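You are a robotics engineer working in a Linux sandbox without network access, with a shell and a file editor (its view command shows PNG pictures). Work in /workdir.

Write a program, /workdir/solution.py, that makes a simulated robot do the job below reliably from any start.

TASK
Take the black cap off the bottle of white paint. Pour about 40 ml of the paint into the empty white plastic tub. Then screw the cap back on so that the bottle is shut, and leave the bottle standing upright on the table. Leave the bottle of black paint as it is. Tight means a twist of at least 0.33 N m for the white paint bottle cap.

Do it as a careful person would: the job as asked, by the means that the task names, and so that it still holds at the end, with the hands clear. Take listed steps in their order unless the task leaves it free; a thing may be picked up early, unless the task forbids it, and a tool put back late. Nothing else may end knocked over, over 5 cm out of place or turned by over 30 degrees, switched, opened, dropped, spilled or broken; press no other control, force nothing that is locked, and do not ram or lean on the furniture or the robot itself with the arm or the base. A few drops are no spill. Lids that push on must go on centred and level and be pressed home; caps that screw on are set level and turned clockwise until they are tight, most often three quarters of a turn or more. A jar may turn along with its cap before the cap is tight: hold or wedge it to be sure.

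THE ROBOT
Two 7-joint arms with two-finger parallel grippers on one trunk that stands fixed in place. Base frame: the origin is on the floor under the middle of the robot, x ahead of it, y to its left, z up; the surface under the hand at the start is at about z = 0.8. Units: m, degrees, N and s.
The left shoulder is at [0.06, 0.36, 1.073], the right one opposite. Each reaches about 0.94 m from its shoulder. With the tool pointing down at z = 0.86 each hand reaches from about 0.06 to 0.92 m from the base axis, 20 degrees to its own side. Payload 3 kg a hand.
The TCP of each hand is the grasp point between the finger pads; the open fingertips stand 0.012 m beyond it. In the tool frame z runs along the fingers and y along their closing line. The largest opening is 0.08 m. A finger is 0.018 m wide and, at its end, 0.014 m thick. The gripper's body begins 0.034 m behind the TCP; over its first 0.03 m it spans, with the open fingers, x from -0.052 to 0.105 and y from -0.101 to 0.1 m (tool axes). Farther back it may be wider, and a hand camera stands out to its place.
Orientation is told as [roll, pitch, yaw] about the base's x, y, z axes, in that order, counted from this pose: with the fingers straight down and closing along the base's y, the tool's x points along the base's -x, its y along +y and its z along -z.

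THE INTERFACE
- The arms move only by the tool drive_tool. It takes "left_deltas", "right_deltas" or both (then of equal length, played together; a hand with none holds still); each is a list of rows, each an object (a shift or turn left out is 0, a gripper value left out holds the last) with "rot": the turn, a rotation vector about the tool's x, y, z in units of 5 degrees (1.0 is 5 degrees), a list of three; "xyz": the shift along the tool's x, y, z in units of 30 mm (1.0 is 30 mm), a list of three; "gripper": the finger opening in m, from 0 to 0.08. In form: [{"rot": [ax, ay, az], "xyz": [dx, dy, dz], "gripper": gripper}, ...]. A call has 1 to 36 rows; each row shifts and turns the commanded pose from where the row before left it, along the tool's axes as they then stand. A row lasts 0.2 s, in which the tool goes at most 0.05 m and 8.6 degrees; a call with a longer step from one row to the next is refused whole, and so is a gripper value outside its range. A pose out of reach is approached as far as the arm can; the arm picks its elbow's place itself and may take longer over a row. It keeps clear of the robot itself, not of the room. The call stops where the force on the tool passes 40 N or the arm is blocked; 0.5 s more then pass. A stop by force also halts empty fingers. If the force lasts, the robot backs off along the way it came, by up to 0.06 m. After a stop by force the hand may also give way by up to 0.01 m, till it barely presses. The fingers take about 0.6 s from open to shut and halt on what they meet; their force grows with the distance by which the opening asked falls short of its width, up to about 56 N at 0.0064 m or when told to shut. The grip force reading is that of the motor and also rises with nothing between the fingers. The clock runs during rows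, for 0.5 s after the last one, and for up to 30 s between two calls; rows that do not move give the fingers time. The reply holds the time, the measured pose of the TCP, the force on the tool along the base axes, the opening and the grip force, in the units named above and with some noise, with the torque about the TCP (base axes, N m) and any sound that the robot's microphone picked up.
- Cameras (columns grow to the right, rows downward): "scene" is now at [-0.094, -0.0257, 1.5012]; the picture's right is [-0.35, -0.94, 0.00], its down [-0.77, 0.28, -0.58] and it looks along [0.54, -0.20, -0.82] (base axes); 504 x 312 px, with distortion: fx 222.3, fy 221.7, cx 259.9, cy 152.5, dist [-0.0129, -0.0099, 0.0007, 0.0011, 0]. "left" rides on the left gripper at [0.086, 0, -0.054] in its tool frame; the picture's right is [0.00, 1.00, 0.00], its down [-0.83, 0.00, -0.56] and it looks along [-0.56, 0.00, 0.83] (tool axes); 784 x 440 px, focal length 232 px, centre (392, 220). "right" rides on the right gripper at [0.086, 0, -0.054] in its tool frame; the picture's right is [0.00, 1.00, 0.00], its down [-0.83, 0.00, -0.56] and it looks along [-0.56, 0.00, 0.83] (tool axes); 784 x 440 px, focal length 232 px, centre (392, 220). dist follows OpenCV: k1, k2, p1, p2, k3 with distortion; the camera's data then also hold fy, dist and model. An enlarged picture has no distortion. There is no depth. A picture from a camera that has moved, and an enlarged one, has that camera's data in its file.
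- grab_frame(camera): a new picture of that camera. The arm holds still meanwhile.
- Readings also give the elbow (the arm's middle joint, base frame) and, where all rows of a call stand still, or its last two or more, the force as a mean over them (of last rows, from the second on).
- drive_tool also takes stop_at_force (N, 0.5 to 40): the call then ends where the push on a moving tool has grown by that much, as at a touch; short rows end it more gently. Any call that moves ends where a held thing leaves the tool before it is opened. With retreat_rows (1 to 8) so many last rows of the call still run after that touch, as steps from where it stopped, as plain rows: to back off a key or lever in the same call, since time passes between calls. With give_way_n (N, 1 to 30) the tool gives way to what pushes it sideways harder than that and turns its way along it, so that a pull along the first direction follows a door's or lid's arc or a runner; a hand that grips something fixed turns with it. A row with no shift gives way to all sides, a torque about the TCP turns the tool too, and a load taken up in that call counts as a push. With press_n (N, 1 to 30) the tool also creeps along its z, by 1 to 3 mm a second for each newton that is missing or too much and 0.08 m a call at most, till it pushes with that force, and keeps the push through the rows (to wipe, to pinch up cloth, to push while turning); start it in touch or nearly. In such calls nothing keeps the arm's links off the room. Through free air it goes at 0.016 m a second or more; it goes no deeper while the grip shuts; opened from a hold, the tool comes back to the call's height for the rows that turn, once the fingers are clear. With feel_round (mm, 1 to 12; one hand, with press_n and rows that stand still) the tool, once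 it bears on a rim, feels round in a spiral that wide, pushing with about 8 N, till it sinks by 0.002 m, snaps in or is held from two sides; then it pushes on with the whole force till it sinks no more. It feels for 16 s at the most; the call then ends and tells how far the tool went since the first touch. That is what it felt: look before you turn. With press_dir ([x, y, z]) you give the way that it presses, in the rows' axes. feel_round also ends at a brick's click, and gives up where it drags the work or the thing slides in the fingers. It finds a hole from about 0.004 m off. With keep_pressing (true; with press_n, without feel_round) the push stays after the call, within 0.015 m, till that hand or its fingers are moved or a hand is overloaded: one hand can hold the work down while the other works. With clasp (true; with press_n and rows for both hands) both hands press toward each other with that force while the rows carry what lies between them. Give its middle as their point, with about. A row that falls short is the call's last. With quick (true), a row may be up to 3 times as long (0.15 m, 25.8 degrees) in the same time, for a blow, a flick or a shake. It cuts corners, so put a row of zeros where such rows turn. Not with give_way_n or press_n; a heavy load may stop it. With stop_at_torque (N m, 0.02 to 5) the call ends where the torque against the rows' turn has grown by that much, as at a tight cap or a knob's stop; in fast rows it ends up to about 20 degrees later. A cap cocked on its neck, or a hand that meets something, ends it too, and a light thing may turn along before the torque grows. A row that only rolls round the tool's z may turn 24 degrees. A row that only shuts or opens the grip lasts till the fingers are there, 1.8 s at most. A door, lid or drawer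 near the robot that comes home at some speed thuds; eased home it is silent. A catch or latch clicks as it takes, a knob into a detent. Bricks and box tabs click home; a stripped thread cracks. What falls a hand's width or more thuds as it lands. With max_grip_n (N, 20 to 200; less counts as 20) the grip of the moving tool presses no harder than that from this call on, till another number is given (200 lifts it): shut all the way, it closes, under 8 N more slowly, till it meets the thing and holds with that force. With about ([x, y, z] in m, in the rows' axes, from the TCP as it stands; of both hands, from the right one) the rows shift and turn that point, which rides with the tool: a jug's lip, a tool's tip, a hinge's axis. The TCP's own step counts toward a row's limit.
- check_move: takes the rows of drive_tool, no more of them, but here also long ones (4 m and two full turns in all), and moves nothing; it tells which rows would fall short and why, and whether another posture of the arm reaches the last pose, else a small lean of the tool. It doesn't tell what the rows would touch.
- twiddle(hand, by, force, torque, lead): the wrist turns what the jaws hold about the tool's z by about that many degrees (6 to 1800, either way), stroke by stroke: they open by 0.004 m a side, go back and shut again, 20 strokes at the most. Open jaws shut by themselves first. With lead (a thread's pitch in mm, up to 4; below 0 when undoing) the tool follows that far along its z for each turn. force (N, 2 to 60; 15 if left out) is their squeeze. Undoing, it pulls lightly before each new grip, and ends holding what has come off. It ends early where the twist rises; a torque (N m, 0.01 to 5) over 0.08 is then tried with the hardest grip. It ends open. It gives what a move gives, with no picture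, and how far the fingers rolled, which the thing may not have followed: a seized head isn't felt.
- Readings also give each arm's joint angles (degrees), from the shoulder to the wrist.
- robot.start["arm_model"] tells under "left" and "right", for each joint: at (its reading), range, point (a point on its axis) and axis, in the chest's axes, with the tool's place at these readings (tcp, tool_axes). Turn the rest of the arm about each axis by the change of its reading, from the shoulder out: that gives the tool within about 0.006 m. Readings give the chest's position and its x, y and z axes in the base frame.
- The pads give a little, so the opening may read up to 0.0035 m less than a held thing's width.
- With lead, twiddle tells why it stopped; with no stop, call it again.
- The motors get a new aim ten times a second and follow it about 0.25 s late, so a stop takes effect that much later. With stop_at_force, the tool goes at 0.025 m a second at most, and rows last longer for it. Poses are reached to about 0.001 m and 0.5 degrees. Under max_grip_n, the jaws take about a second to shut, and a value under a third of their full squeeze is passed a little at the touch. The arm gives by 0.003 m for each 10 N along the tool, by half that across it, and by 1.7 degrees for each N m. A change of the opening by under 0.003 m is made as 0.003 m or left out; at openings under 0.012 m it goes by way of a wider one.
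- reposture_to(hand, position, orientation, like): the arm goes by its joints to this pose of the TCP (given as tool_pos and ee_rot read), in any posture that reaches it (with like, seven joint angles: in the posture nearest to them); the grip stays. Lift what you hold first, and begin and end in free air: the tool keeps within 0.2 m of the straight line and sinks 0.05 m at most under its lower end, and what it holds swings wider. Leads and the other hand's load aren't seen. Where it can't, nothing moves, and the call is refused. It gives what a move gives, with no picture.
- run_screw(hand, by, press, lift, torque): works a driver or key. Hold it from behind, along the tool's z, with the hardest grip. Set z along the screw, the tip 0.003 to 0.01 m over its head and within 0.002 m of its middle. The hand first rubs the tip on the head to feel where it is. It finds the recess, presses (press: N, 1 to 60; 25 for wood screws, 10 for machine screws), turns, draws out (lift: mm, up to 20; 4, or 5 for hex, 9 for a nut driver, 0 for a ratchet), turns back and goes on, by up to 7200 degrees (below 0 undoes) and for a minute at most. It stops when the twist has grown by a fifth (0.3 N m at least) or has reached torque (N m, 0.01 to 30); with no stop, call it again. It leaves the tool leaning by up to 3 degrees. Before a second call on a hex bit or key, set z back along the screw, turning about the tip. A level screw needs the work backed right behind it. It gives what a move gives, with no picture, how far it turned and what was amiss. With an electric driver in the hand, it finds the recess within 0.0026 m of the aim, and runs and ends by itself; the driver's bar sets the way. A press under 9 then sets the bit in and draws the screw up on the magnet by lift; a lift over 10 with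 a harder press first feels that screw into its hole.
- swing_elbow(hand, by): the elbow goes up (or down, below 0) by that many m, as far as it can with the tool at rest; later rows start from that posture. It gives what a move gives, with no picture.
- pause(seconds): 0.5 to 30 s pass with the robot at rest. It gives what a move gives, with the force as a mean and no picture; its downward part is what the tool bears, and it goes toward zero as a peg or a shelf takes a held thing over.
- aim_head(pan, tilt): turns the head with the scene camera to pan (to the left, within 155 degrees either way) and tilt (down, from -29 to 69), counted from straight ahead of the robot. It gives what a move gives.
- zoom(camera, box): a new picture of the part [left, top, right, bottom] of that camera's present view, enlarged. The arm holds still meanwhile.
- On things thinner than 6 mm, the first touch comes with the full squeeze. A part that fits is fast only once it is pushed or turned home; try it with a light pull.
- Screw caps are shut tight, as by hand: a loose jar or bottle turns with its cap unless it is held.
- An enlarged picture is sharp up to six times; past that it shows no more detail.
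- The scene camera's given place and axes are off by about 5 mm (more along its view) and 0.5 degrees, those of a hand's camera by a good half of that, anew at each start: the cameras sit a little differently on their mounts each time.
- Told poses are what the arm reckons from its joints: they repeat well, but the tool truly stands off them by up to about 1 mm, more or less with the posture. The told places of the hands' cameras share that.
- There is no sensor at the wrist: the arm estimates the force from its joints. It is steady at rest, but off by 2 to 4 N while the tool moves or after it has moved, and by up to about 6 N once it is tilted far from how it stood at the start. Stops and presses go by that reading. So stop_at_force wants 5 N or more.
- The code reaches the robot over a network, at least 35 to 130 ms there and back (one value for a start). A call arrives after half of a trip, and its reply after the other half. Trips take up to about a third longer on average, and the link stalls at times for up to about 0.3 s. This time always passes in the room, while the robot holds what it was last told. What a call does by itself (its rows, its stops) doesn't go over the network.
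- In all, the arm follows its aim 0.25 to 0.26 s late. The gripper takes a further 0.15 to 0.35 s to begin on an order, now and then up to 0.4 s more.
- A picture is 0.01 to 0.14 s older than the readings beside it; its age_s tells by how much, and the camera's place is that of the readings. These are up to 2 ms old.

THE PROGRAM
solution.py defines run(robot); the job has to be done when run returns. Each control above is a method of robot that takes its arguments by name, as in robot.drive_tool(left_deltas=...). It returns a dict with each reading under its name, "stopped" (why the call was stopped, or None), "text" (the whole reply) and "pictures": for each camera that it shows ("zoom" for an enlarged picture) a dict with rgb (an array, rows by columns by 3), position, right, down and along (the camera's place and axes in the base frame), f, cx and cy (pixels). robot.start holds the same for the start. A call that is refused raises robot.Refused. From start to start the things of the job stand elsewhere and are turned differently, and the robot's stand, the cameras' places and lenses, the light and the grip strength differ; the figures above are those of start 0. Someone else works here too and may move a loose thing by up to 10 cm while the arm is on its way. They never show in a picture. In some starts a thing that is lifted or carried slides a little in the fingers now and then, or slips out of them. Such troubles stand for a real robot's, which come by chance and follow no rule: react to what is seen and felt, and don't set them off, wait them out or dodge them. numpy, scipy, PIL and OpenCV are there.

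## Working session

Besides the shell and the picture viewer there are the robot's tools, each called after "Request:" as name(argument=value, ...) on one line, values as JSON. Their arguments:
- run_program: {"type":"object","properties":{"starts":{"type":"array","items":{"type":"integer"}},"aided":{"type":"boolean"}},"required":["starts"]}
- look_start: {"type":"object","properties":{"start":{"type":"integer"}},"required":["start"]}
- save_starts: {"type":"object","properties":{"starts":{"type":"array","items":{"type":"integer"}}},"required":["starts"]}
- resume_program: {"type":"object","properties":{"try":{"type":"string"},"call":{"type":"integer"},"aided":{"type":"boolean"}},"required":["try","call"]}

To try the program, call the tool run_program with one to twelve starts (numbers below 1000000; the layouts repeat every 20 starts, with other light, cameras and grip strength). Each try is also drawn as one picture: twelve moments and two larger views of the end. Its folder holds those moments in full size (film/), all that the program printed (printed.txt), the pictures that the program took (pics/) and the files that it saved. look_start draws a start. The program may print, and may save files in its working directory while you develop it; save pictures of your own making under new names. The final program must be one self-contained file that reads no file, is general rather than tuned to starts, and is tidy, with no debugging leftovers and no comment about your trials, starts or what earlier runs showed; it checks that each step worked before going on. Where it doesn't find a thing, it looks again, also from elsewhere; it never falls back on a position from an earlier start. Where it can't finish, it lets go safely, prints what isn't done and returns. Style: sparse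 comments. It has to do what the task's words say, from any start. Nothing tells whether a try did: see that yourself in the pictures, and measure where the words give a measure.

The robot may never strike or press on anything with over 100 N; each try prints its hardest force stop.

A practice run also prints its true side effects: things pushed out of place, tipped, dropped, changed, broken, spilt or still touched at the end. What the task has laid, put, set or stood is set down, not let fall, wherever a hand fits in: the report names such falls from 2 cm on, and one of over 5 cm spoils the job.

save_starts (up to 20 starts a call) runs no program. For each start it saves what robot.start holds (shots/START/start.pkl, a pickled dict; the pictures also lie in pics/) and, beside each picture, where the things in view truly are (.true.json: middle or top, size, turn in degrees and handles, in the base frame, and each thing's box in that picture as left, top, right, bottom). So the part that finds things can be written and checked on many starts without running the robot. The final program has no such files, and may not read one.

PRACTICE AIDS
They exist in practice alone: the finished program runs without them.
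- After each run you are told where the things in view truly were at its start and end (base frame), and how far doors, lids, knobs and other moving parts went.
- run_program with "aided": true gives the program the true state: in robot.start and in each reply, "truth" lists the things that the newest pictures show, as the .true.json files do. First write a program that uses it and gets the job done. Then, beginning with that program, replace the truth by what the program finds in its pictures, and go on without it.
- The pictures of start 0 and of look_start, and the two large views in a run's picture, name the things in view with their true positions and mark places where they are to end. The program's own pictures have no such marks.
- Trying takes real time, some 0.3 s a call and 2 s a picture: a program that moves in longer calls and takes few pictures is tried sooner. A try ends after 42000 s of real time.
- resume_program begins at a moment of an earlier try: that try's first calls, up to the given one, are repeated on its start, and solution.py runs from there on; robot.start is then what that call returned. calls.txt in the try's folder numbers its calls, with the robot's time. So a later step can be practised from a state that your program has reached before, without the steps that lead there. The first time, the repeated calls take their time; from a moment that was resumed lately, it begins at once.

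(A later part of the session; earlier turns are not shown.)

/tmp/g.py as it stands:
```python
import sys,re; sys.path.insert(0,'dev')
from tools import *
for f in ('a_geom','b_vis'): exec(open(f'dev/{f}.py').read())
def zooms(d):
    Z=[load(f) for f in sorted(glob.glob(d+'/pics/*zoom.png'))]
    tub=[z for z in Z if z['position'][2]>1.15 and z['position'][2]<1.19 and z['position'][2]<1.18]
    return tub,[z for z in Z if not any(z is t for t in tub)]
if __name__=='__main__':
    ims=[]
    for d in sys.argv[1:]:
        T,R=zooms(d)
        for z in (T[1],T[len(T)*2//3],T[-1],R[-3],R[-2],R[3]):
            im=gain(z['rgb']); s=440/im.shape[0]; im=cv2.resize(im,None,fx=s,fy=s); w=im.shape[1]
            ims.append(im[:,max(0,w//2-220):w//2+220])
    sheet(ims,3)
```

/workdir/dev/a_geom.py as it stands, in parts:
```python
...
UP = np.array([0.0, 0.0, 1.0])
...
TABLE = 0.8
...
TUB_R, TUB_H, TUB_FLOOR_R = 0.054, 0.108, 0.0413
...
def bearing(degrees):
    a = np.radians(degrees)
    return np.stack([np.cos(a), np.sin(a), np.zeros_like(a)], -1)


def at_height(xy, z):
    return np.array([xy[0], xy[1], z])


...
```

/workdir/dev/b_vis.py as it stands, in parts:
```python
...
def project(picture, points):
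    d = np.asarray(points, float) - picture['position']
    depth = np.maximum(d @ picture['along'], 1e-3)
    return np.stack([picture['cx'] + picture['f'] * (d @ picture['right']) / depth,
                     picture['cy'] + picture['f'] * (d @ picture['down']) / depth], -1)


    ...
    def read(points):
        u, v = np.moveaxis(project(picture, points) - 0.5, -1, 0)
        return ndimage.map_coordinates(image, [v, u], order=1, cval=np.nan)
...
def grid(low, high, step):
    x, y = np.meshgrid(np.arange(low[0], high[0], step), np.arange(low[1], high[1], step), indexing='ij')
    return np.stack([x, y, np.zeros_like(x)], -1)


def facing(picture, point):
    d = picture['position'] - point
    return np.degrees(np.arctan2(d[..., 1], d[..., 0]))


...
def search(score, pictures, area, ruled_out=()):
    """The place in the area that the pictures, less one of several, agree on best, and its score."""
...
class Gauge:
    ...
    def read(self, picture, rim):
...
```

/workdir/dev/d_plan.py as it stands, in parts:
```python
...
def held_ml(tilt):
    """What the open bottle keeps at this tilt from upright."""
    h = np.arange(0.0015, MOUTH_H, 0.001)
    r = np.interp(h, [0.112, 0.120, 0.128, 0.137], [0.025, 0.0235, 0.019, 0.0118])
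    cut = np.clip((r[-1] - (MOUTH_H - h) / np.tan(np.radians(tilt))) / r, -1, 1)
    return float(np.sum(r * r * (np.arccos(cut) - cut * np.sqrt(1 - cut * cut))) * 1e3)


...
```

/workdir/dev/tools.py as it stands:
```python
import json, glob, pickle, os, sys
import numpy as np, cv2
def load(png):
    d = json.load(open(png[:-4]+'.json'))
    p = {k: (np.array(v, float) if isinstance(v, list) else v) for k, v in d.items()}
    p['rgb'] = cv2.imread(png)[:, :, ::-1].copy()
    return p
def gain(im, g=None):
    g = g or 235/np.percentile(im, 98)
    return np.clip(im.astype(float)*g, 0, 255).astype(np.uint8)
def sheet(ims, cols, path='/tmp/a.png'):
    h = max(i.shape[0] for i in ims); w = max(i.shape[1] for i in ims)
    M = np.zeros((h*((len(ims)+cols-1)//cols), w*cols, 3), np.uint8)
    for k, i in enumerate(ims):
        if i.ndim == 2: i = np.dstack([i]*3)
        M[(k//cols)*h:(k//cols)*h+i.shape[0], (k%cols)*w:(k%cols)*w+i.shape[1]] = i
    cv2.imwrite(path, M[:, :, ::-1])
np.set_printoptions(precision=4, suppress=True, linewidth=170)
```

View /tmp/a.png

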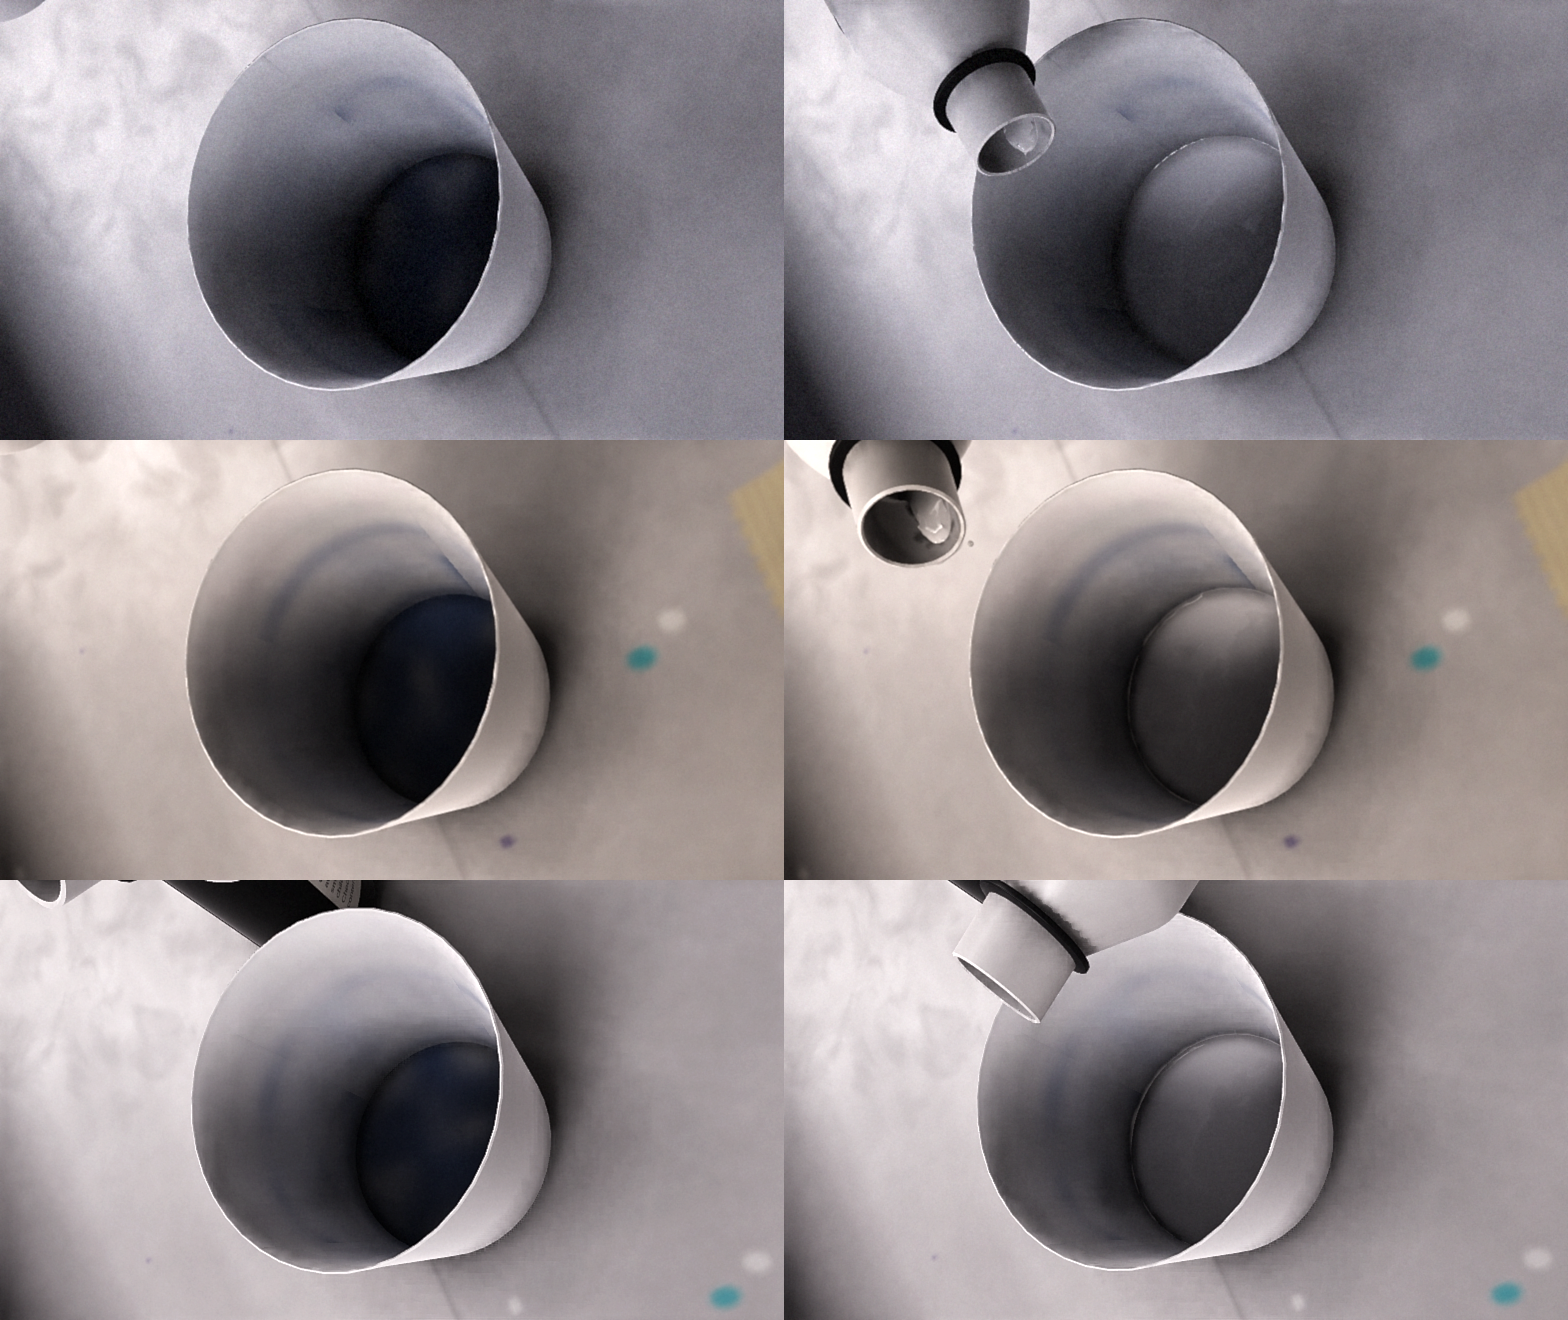

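```bash
cd /workdir; cat > /tmp/u.py <<'E'
import sys; sys.path.insert(0,'/tmp')
from g import *
import pickle, os
def series(d):
    c=d+'/series.pkl'
    T,R=zooms(d)
    log=open(d+'/log.txt').read()
    M=[(float(a),float(b)) for a,b in re.findall(r'measure call \d+ ml ([\d.]+) tilt ([\d.]+)',log)]
    rim=np.array([float(x) for x in re.search(r'rim \(\[([^\]]+)\]',log).group(1).split()])/1000
    return T,M,rim
def unwrap(p,rim,angles=np.arange(-75,75,0.4),heights=np.arange(0.03,-0.003,-0.0002)):
    away, base = facing(p, rim) + 180, at_height(rim, TABLE)
    radii = TUB_FLOOR_R + (TUB_R - TUB_FLOOR_R) * heights / TUB_H
    wall = base + heights[:, None, None] * UP + radii[:, None, None] * bearing(away + angles)
    uv=(project(p,wall)-0.5).astype(np.float32)
    return cv2.remap(p['rgb'],uv[...,0],uv[...,1],cv2.INTER_CUBIC)
if __name__=='__main__':
    ims=[]
    for d in sys.argv[1:]:
        T,M,rim=series(d); print(d,len(T),len(M))
        for z in (T[1],T[-1]):
            im=unwrap(z,rim).astype(float)+3
            im=np.log(im/np.median(im[:40].mean(2),axis=0)[None,:,None])
            ims.append(np.clip(170+150*im,0,255).astype(np.uint8))
    sheet(ims,4)
E
python3 /tmp/u.py runs/019_* 
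```

```text
runs/019_start107 29 28
runs/019_start110 34 33
runs/019_start111 61 60
runs/019_start112 30 29
runs/019_start113 37 36
runs/019_start114 35 34
runs/019_start115 27 26
runs/019_start116 33 32
runs/019_start117 33 32
runs/019_start118 33 32
runs/019_start119 33 32
```

View /tmp/a.png

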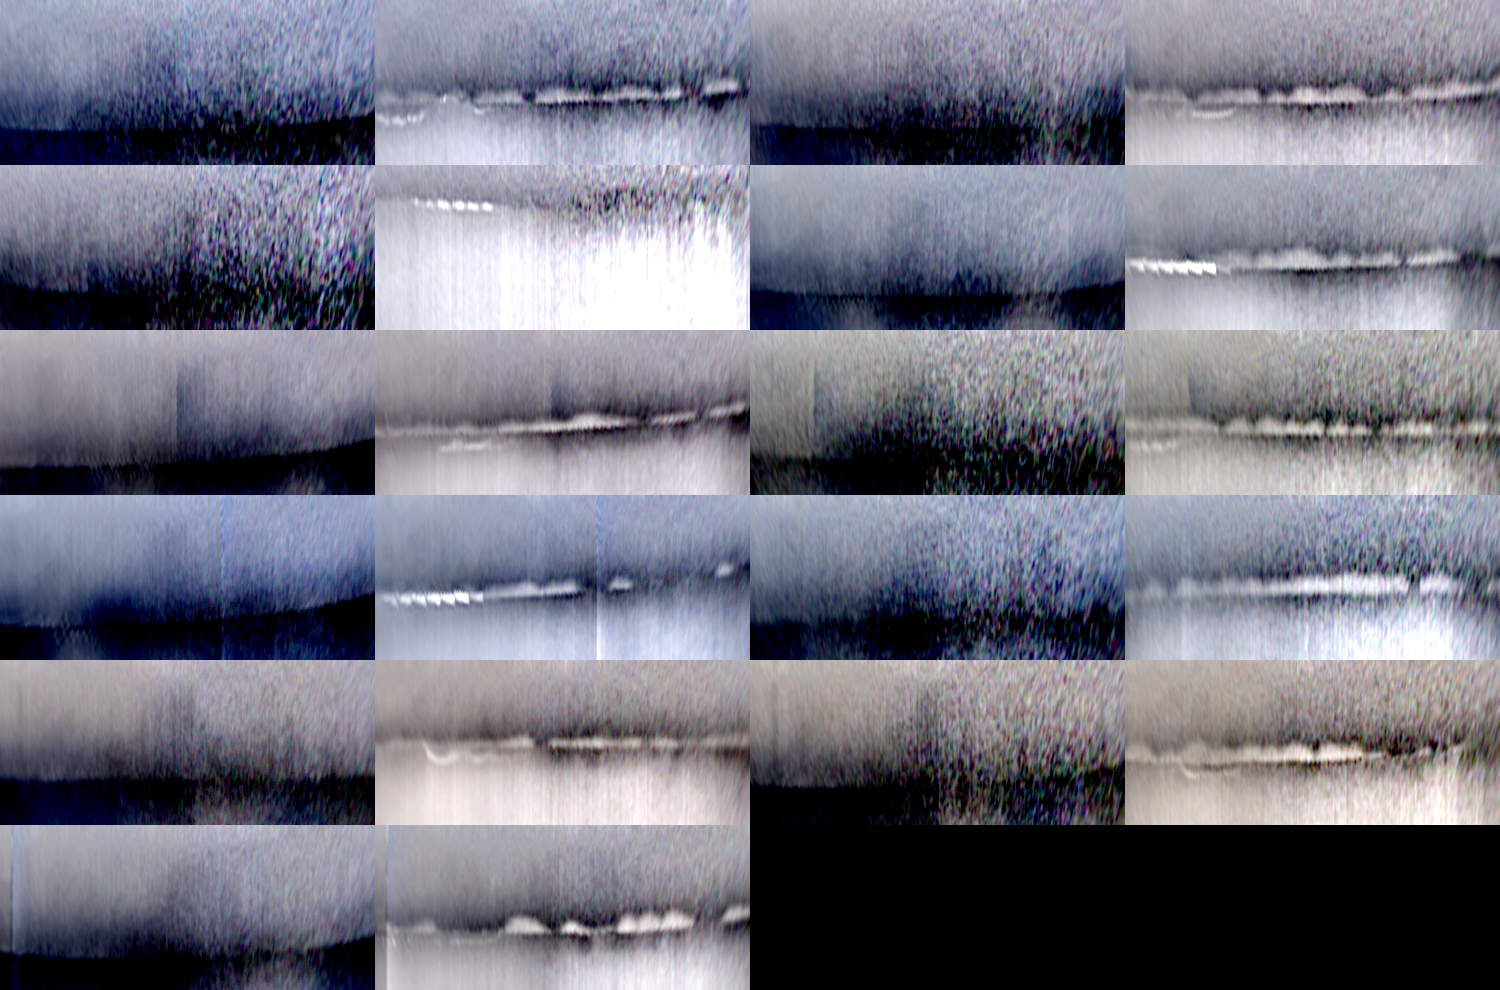

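```bash
cd /workdir; cat > /tmp/u2.py <<'E'
import sys; sys.path.insert(0,'/tmp')
from u import *
d=sys.argv[1]
T,M,rim=series(d)
A=np.arange(-100,100,0.7)
U=np.array([unwrap(z,rim,A,np.arange(0.025,-0.003,-0.0002)).astype(float) for z in T[1:]])
n0=max(i for i,m in enumerate(M) if m[0]<0.3)
E=U[max(0,n0-8):n0].mean(0)
ims=[np.clip(170+150*np.log((E+3)/np.median(E[:40].mean(2)+3,axis=0)[None,:,None]),0,255).astype(np.uint8)]
for k in range(n0,len(U)):
    r=np.log((U[k].mean(2)+3)/(E.mean(2)+3))
    r-=np.median(r[:20],axis=0)[None]*0
    im=np.dstack([np.clip(60+120*r,0,255).astype(np.uint8)]*3).copy()
    cv2.putText(im,'%d %.0f %.1f'%(k,*M[k]),(3,14),0,0.45,(255,255,0),1)
    ims.append(im)
sheet(ims[:40],5)
E
python3 /tmp/u2.py runs/019_start111
```

```text
(no output)
```

View /tmp/a.png

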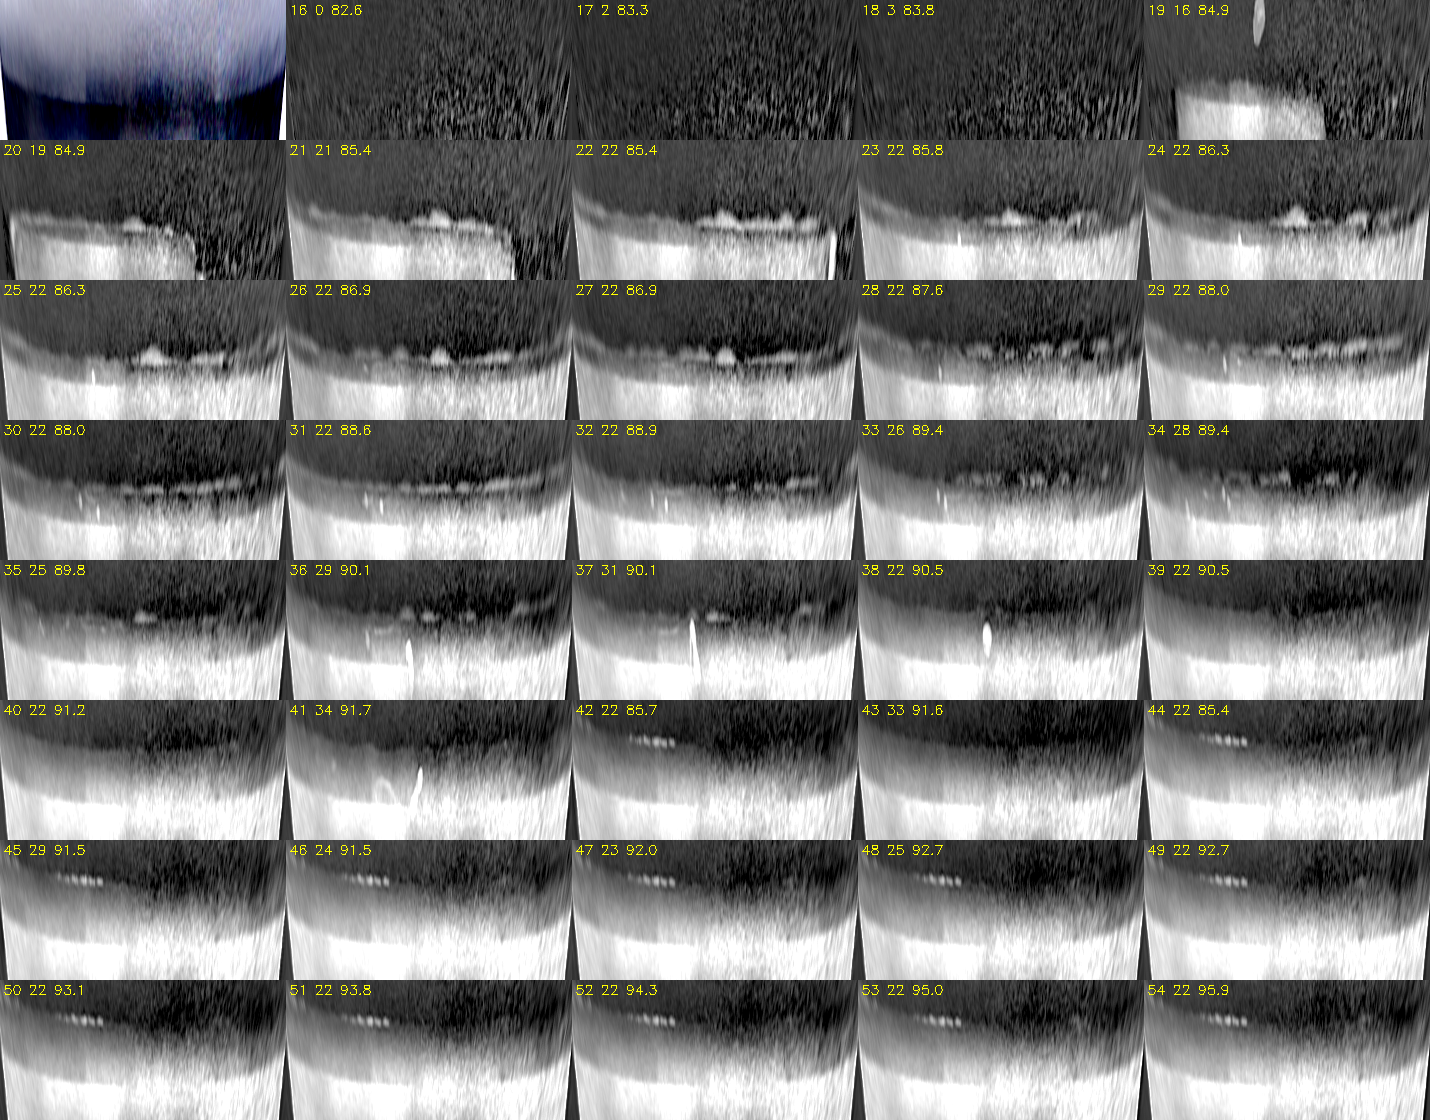

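```bash
cd /workdir; cat > /tmp/u3.py <<'E'
import sys; sys.path.insert(0,'/tmp')
from u import *
A=np.arange(-80,80,0.7); H=np.arange(-0.004,0.03,0.0001)
def prep(d):
    c='/tmp/'+d.split('/')[-1]+'.pkl'
    if os.path.exists(c): return pickle.load(open(c,'rb'))
    T,M,rim=series(d)
    U=np.array([unwrap(z,rim,A,H) for z in T[1:]])
    pickle.dump((U,M,rim),open(c,'wb')); return U,M,rim
def floor_fit(edge):
    # edge: H x A strength
    best=None
    a=np.radians(A); cols=np.arange(len(A))
    for c1 in np.arange(-0.002,0.012,0.0004):
        for c2 in np.arange(-0.004,0.004,0.0002):
            off=np.round((c1*(1-np.cos(a))+c2*np.sin(a))/0.0001).astype(int)
            rows=np.clip(np.arange(30,150)[:,None]+off,0,len(H)-1)
            s=edge[rows,cols].mean(1); k=s.argmax()
            if best is None or s[k]>best[0]: best=(s[k],H[30+k],c1,c2,30+k+off)
    return best
if __name__=='__main__':
  ims=[]
  for d in sys.argv[1:]:
    U,M,rim=prep(d); U=U.astype(float)
    n0=max(i for i,m in enumerate(M) if m[0]<0.3)
    E=np.log(U[max(0,n0-8):n0].mean(0).mean(2)+3)
    Es=ndimage.gaussian_filter(E,(3,3),order=(1,0))
    f1=floor_fit(Es)
    L=np.log(U.mean(3)+3)
    f2=floor_fit(-ndimage.gaussian_filter(L[-1]-E,(3,3),order=(1,0)))
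    print(d,np.round(np.array(f1[:4])*1000,1),np.round(np.array(f2[:4])*1000,1))
    rows=np.clip(f1[4][None]+np.arange(-20,200)[:,None],0,len(H)-1); cols=np.arange(len(A))
    P=np.array([(l-E)[rows,cols].mean(1) for l in L[n0:]])
    P-=P[:,-30:].mean(1,keepdims=True)
    im=np.clip(100+300*P.T[::-1],0,255).astype(np.uint8)
    im=np.dstack([cv2.resize(im[:,:24],None,fx=16,fy=1.5,interpolation=cv2.INTER_NEAREST)]*3).copy()
    for mm in (0,5,10,15): cv2.line(im,(0,int((199-mm*10)*1.5)),(8,int((199-mm*10)*1.5)),(255,0,0))
    cv2.putText(im,d[-3:],(10,14),0,0.5,(255,255,0),1)
    ims.append(im)
  sheet(ims,4)
E
python3 /tmp/u3.py runs/019_*
```

```text
runs/019_start107 [42.5  4.   2.4  1.2] [50.1  4.1  2.   1.2]
runs/019_start110 [28.1  4.   3.2  0.6] [35.7  4.   3.2  0.6]
runs/019_start111 [24.8  3.7  3.2  0. ] [25.6  3.7  3.2  0. ]
runs/019_start112 [32.7  3.8  2.8  0.6] [39.4  3.8  2.8  0.6]
runs/019_start113 [40.   3.4  2.8  2. ] [46.3  3.4  2.8  2. ]
runs/019_start114 [23.2  3.9  1.2 -0.2] [35.9 10.9  2.  -0.6]
runs/019_start115 [28.6  5.   2.   2.6] [35.7  5.   2.   2.6]
runs/019_start116 [17.7  6.1 -0.8  1.2] [27.1  6.2 -0.8  1.2]
runs/019_start117 [26.8  6.1  0.4  0.4] [33.1  6.2  0.4  0.4]
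runs/019_start118 [36.   4.9  2.8  2. ] [44.7  4.9  2.8  2. ]
runs/019_start119 [38.2  3.6  3.2  1.6] [48.8  3.6  3.2  1.6]
```

View /tmp/a.png

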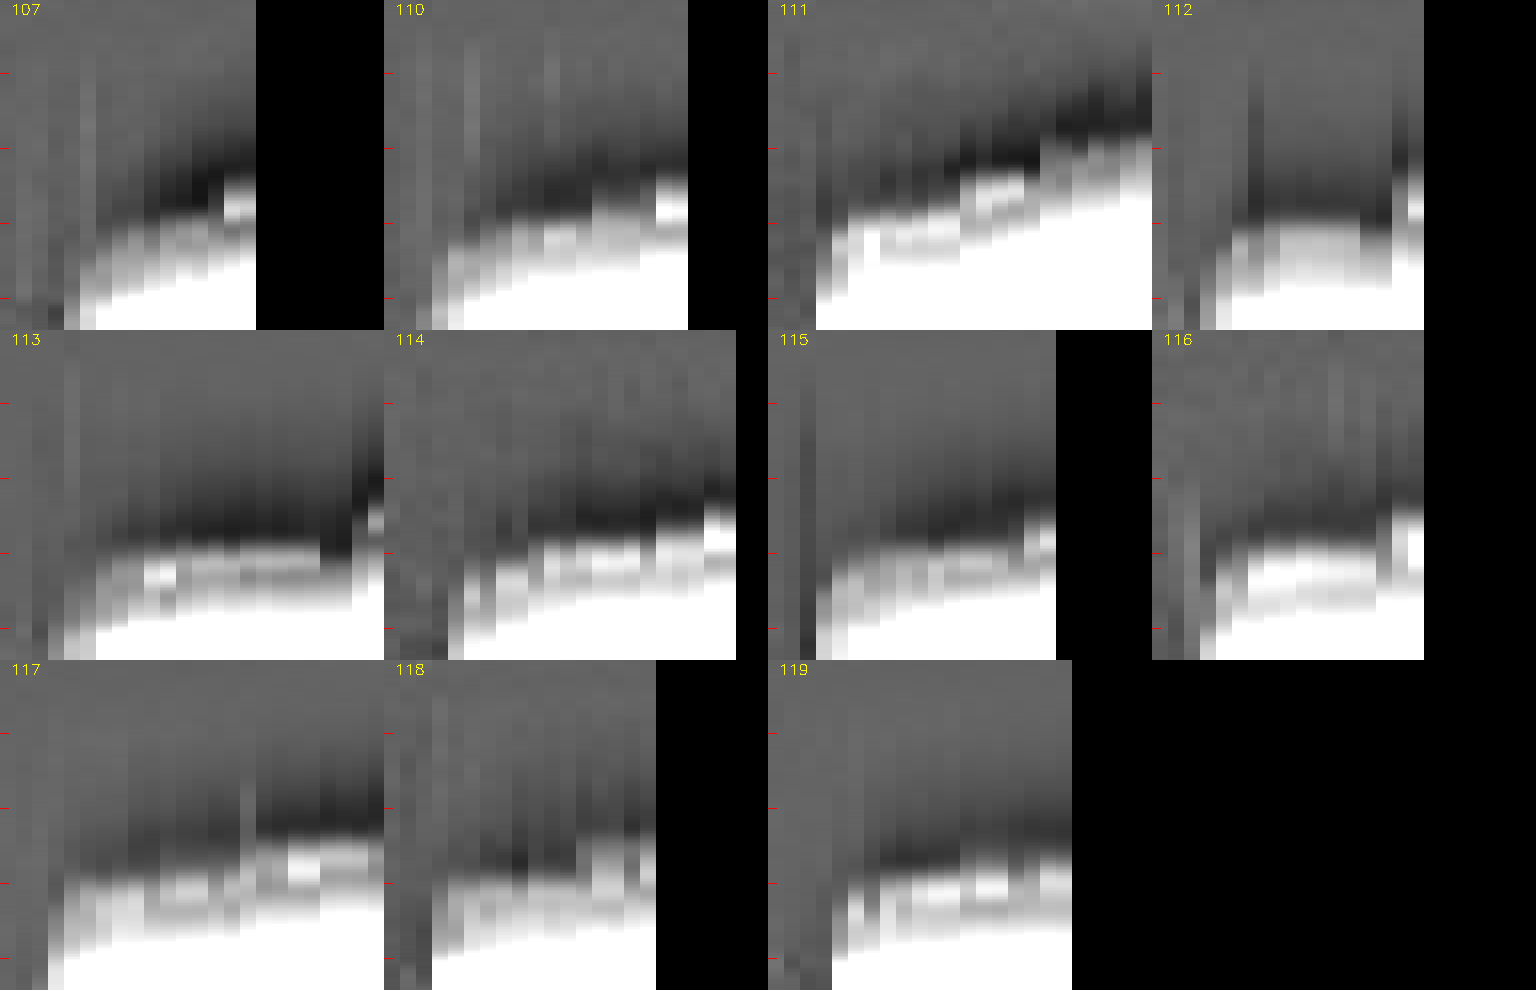

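```bash
cd /workdir; cat > /tmp/u4.py <<'E'
import sys; sys.path.insert(0,'/tmp')
from u3 import *
exec(open('dev/d_plan.py').read())
import matplotlib; matplotlib.use('Agg'); import matplotlib.pyplot as plt
fig,ax=plt.subplots(3,4,figsize=(20,13)); ax=ax.ravel()
OUT={}
for n,d in enumerate(sys.argv[1:]):
    U,M,rim=prep(d); U=U.astype(float)
    n0=max(i for i,m in enumerate(M) if m[0]<0.3)
    E=np.log(U[max(0,n0-8):n0].mean(0).mean(2)+3)
    f1=floor_fit(ndimage.gaussian_filter(E,(3,3),order=(1,0)))
    L=np.log(U.mean(3)+3)
    rows=np.clip(f1[4][None]+np.arange(-20,200)[:,None],0,len(H)-1); cols=np.arange(len(A))
    P=np.array([l[rows,cols].mean(1) for l in L]); PE=E[rows,cols].mean(1)
    OUT[d]=(P,PE,M,n0)
    hh=np.arange(-20,200)*0.1
    ax[n].plot(hh,PE-PE[-30:].mean(),'k')
    for k in range(n0,len(P)):
        ax[n].plot(hh,P[k]-P[k,-30:].mean(),color=plt.cm.jet((k-n0)/(len(P)-n0)),lw=0.8)
    ax[n].set_title(d); ax[n].grid()
    print(d[-3:],' '.join('%.1f:%.0f/%.0f'%(m[1],held_ml(m[1]),m[0]) for m in M[n0-1:]))
pickle.dump(OUT,open('/tmp/prof.pkl','wb'))
plt.tight_layout(); plt.savefig('/tmp/a.png',dpi=80)
E
python3 /tmp/u4.py runs/019_*
```

```text
Traceback (most recent call last):
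  File "/tmp/u4.py", line 4, in <module>
    import matplotlib; matplotlib.use('Agg'); import matplotlib.pyplot as plt
    ^^^^^^^^^^^^^^^^^
ModuleNotFoundError: No module named 'matplotlib'
```

```bash
cd /workdir; cat > /tmp/plot.py <<'E'
import numpy as np, cv2
def plot(curves,xr,yr,title='',size=(480,380),xt=5,yt=0.5,dots=False):
    w,h=size; im=np.full((h,w,3),255,np.uint8)
    X=lambda x:(np.asarray(x,float)-xr[0])/(xr[1]-xr[0])*(w-1); Y=lambda y:(1-(np.asarray(y,float)-yr[0])/(yr[1]-yr[0]))*(h-1)
    for x in np.arange(np.ceil(xr[0]/xt)*xt,xr[1],xt): cv2.line(im,(int(X(x)),0),(int(X(x)),h),(220,220,220)); cv2.putText(im,'%g'%x,(int(X(x))+2,h-4),0,0.4,(0,0,0))
    for y in np.arange(np.ceil(yr[0]/yt)*yt,yr[1],yt): cv2.line(im,(0,int(Y(y))),(w,int(Y(y))),(220,220,220)); cv2.putText(im,'%g'%round(y,3),(2,int(Y(y))-2),0,0.4,(0,0,0))
    for x,y,c in curves:
        pts=np.stack([X(x),Y(y)],-1); pts=pts[np.isfinite(pts).all(1)]
        cv2.polylines(im,[np.round(pts*8).astype(np.int32)],False,c,1,cv2.LINE_AA,3)
        if dots:
            for p in pts: cv2.circle(im,tuple(int(v) for v in p),2,c,-1)
    cv2.putText(im,title,(40,16),0,0.5,(0,0,0)); cv2.rectangle(im,(0,0),(w-1,h-1),(0,0,0)); return im
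def jet(t): return tuple(int(v) for v in cv2.applyColorMap(np.uint8([[255*t]]),cv2.COLORMAP_TURBO)[0,0][::-1])
E
cat > /tmp/u4.py <<'E'
import sys; sys.path.insert(0,'/tmp')
from u3 import *
from plot import *
exec(open('dev/d_plan.py').read())
OUT={}; ims=[]
for n,d in enumerate(sys.argv[1:]):
    U,M,rim=prep(d); U=U.astype(float)
    n0=max(i for i,m in enumerate(M) if m[0]<0.3)
    E=np.log(U[max(0,n0-8):n0].mean(0).mean(2)+3)
    f1=floor_fit(ndimage.gaussian_filter(E,(3,3),order=(1,0)))
    L=np.log(U.mean(3)+3)
    rows=np.clip(f1[4][None]+np.arange(-20,200)[:,None],0,len(H)-1); cols=np.arange(len(A))
    P=np.array([l[rows,cols].mean(1) for l in L]); PE=E[rows,cols].mean(1)
    OUT[d]=(P,PE,M,n0)
    hh=np.arange(-20,200)*0.1
    C=[(hh,PE-PE[-30:].mean(),(0,0,0))]
    for k in range(n0,len(P)):
        C.append((hh,P[k]-P[k,-30:].mean(),jet((k-n0)/(len(P)-n0))))
    ims.append(plot(C,(-2,20),(-1.3,0.4),d,yt=0.25))
    print(d[-3:],' '.join('%.1f:%.0f/%.0f'%(m[1],held_ml(m[1]),m[0]) for m in M[n0-1:]))
pickle.dump(OUT,open('/tmp/prof.pkl','wb'))
sheet(ims,4)
E
python3 /tmp/u4.py runs/019_*
```

```text
107 78.5:165/0 79.4:156/0 80.2:149/2 80.6:145/2 81.3:138/8 82.0:131/12 82.4:127/15 82.8:122/18 83.2:118/20 83.2:118/22 83.9:111/22 83.9:111/22 84.3:107/22 84.6:104/22 85.1:99/31 85.0:100/42 79.3:157/42
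110 80.2:149/0 80.8:143/0 81.6:135/4 82.6:124/9 82.6:124/12 83.1:119/16 83.6:114/18 83.6:114/20 84.1:109/22 84.1:109/25 84.6:104/26 84.6:104/26 84.6:104/27 85.1:99/28 85.1:99/28 85.1:99/28 85.1:99/28 85.6:94/22 85.6:94/40 80.1:150/41
111 81.5:136/0 82.6:124/0 83.3:117/2 83.8:112/3 84.9:101/16 84.9:101/19 85.4:96/21 85.4:96/22 85.8:92/22 86.3:87/22 86.3:87/22 86.9:81/22 86.9:81/22 87.6:74/22 88.0:70/22 88.0:70/22 88.6:64/22 88.9:62/22 89.4:57/26 89.4:57/28 89.8:53/25 90.1:51/29 90.1:51/31 90.5:47/22 90.5:47/22 91.2:41/22 91.7:37/34 85.7:93/22 91.6:38/33 85.4:96/22 91.5:38/29 91.5:38/24 92.0:34/23 92.7:29/25 92.7:29/22 93.1:26/22 93.8:21/22 94.3:18/22 95.0:14/22 95.9:11/22 97.0:8/31 97.7:6/54 91.9:35/36 97.8:6/45 92.0:34/51
112 78.4:166/0 79.2:158/0 80.3:148/2 81.0:141/4 81.4:137/13 81.9:132/16 82.3:128/20 82.3:128/20 83.0:120/26 83.0:120/28 83.0:120/29 83.0:120/28 83.5:115/28 83.5:115/27 83.5:115/22 84.2:108/22 84.2:108/43 78.5:165/44
113 77.6:173/0 78.7:163/0 79.4:156/4 80.1:150/8 80.8:143/12 80.8:143/15 81.2:139/17 81.5:136/20 81.9:132/25 81.9:132/27 81.9:132/29 82.3:128/26 82.6:124/40 76.9:179/30 82.4:127/30 82.4:127/29 82.8:122/31 82.8:122/30 83.2:118/30 83.2:118/30 83.2:118/30 83.2:118/22 83.9:111/22 83.9:111/22 84.6:104/43 78.7:163/52
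114 78.7:163/0 79.3:157/0 80.1:150/3 81.2:139/7 81.7:134/14 81.7:134/17 82.3:128/20 82.3:128/20 82.8:122/22 82.8:122/22 83.4:116/26 83.4:116/26 83.4:116/28 83.9:111/30 83.9:111/28 83.9:111/28 83.9:111/31 84.4:106/29 84.4:106/34 84.4:106/34 84.6:104/34 85.1:99/40 79.1:159/37
115 74.4:197/0 75.6:189/0 76.6:182/6 77.0:178/11 77.7:172/15 77.7:172/18 78.5:165/19 78.9:161/19 78.9:161/30 79.4:156/32 79.4:156/30 79.3:157/29 79.8:153/32 79.8:153/32 79.8:153/34 80.3:148/33 80.3:148/33 80.5:146/39 74.7:195/39
116 80.8:143/0 81.6:135/0 82.4:127/5 83.0:120/12 83.5:115/18 83.5:115/21 83.5:115/26 84.0:110/29 84.0:110/32 84.0:110/30 84.5:105/30 84.5:105/31 84.5:105/31 84.5:105/33 85.0:100/32 85.0:100/22 85.5:95/43 79.5:155/44
117 72.7:206/0 74.1:199/0 75.7:188/2 76.5:182/5 77.3:176/10 77.8:171/15 78.3:167/19 78.3:167/20 78.9:161/24 78.8:162/23 79.4:156/23 79.4:156/23 79.9:152/25 79.9:152/24 80.4:147/28 80.4:147/25 80.4:147/32 80.9:142/36 80.9:142/35 80.9:142/36 81.4:137/36 81.4:137/37 81.4:137/37 81.4:137/37 81.9:132/38 75.8:188/38
118 80.9:142/0 81.9:132/0 82.4:127/3 83.4:116/7 84.0:110/14 84.0:110/18 84.5:105/21 84.5:105/25 84.5:105/24 85.0:100/26 85.0:100/28 85.0:100/26 85.5:95/26 85.5:95/38 79.4:156/36 85.7:93/36 85.7:93/42 79.9:152/39
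119 79.5:155/0 80.0:151/0 81.0:141/3 81.5:136/8 82.1:130/8 82.9:121/17 82.9:121/20 83.4:116/20 83.4:116/25 83.9:111/26 83.9:111/26 83.9:111/30 84.4:106/24 84.4:106/35 78.3:167/35 84.6:104/37 84.6:104/35 84.6:104/36 85.1:99/37 79.0:160/38
```

View /tmp/a.png

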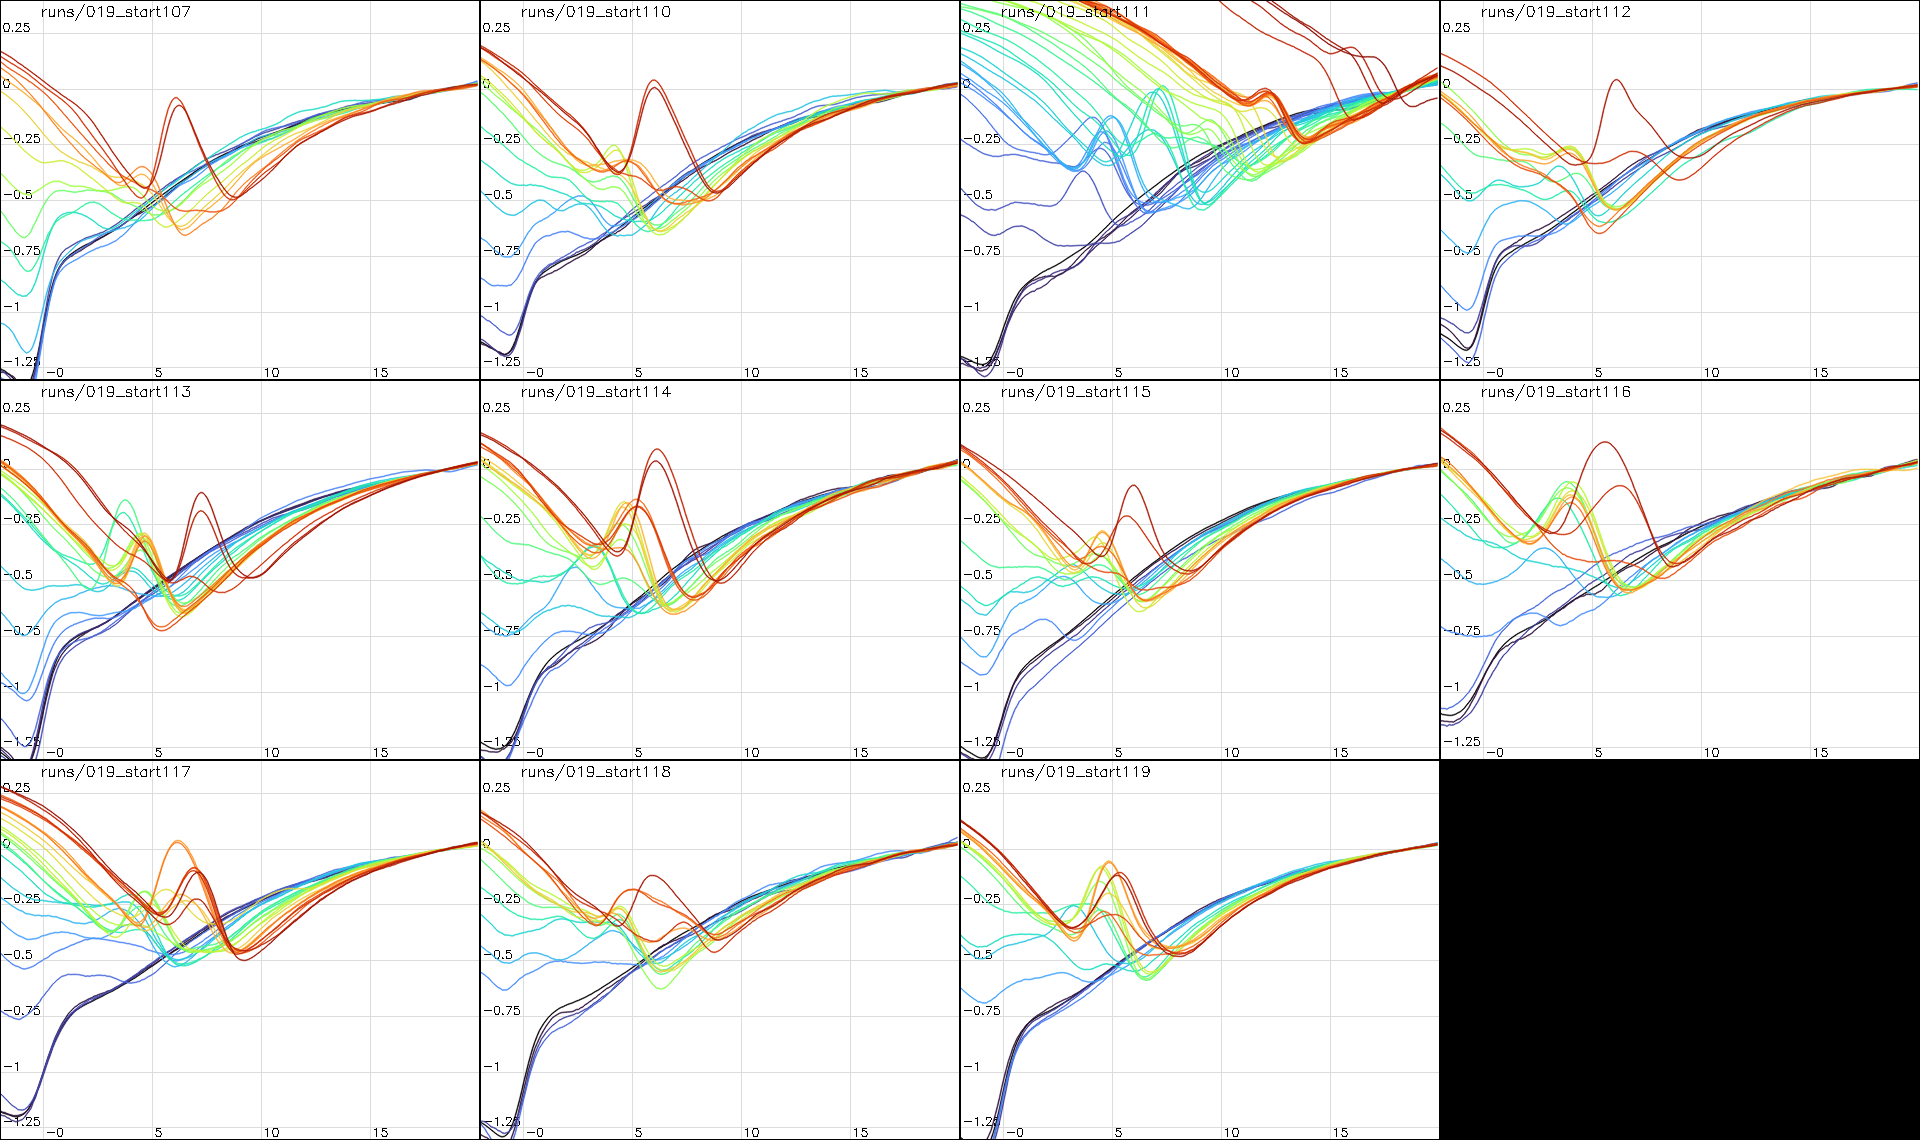

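```bash
cd /workdir; cat > /tmp/u5.py <<'E'
import sys; sys.path.insert(0,'/tmp')
from u3 import *
from plot import *
exec(open('dev/d_plan.py').read())
hh=np.arange(-0.03,0.04,0.0001)
def profs(d):
    c='/tmp/'+d.split('/')[-1]+'_p.pkl'
    if os.path.exists(c): return pickle.load(open(c,'rb'))
    U,M,rim=prep(d); U=U.astype(float)
    n0=max(i for i,m in enumerate(M) if m[0]<0.3)
    E=np.log(U[max(0,n0-8):n0].mean(0).mean(2)+3)
    _,h0,c1,c2,_=floor_fit(ndimage.gaussian_filter(E,(3,3),order=(1,0)))
    T,M,rim=series(d); P=[]
    a=np.radians(A)
    for p in T[1:]:
        away, base = facing(p, rim) + 180, at_height(rim, TABLE)
        Hh=hh[:,None]+h0+c1*(1-np.cos(a))+c2*np.sin(a)
        r=TUB_FLOOR_R + (TUB_R - TUB_FLOOR_R) * Hh / TUB_H
        uv=(project(p,base+Hh[...,None]*UP+r[...,None]*bearing(away+A))-0.5).astype(np.float32)
        P.append(cv2.remap(p['rgb'].astype(np.float32).mean(2),uv[...,0],uv[...,1],cv2.INTER_LINEAR))
    r=(np.array(P,np.float32),M,n0); pickle.dump(r,open(c,'wb')); return r
if __name__=='__main__':
  ims=[]
  for d in sys.argv[1:]:
    P,M,n0=profs(d)
    P=np.log(P[:,:,abs(A)<55]+3).mean(2)
    C=[]
    for k in range(n0,len(P)):
        C.append((hh*1000,P[k]-P[k,-100:].mean(),jet((k-n0)/(len(P)-n0))))
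    ims.append(plot(C,(-30,40),(-1.3,0.4),d,yt=0.25,xt=10))
  sheet(ims,4)
E
python3 /tmp/u5.py runs/019_*
```

```text
(no output)
```

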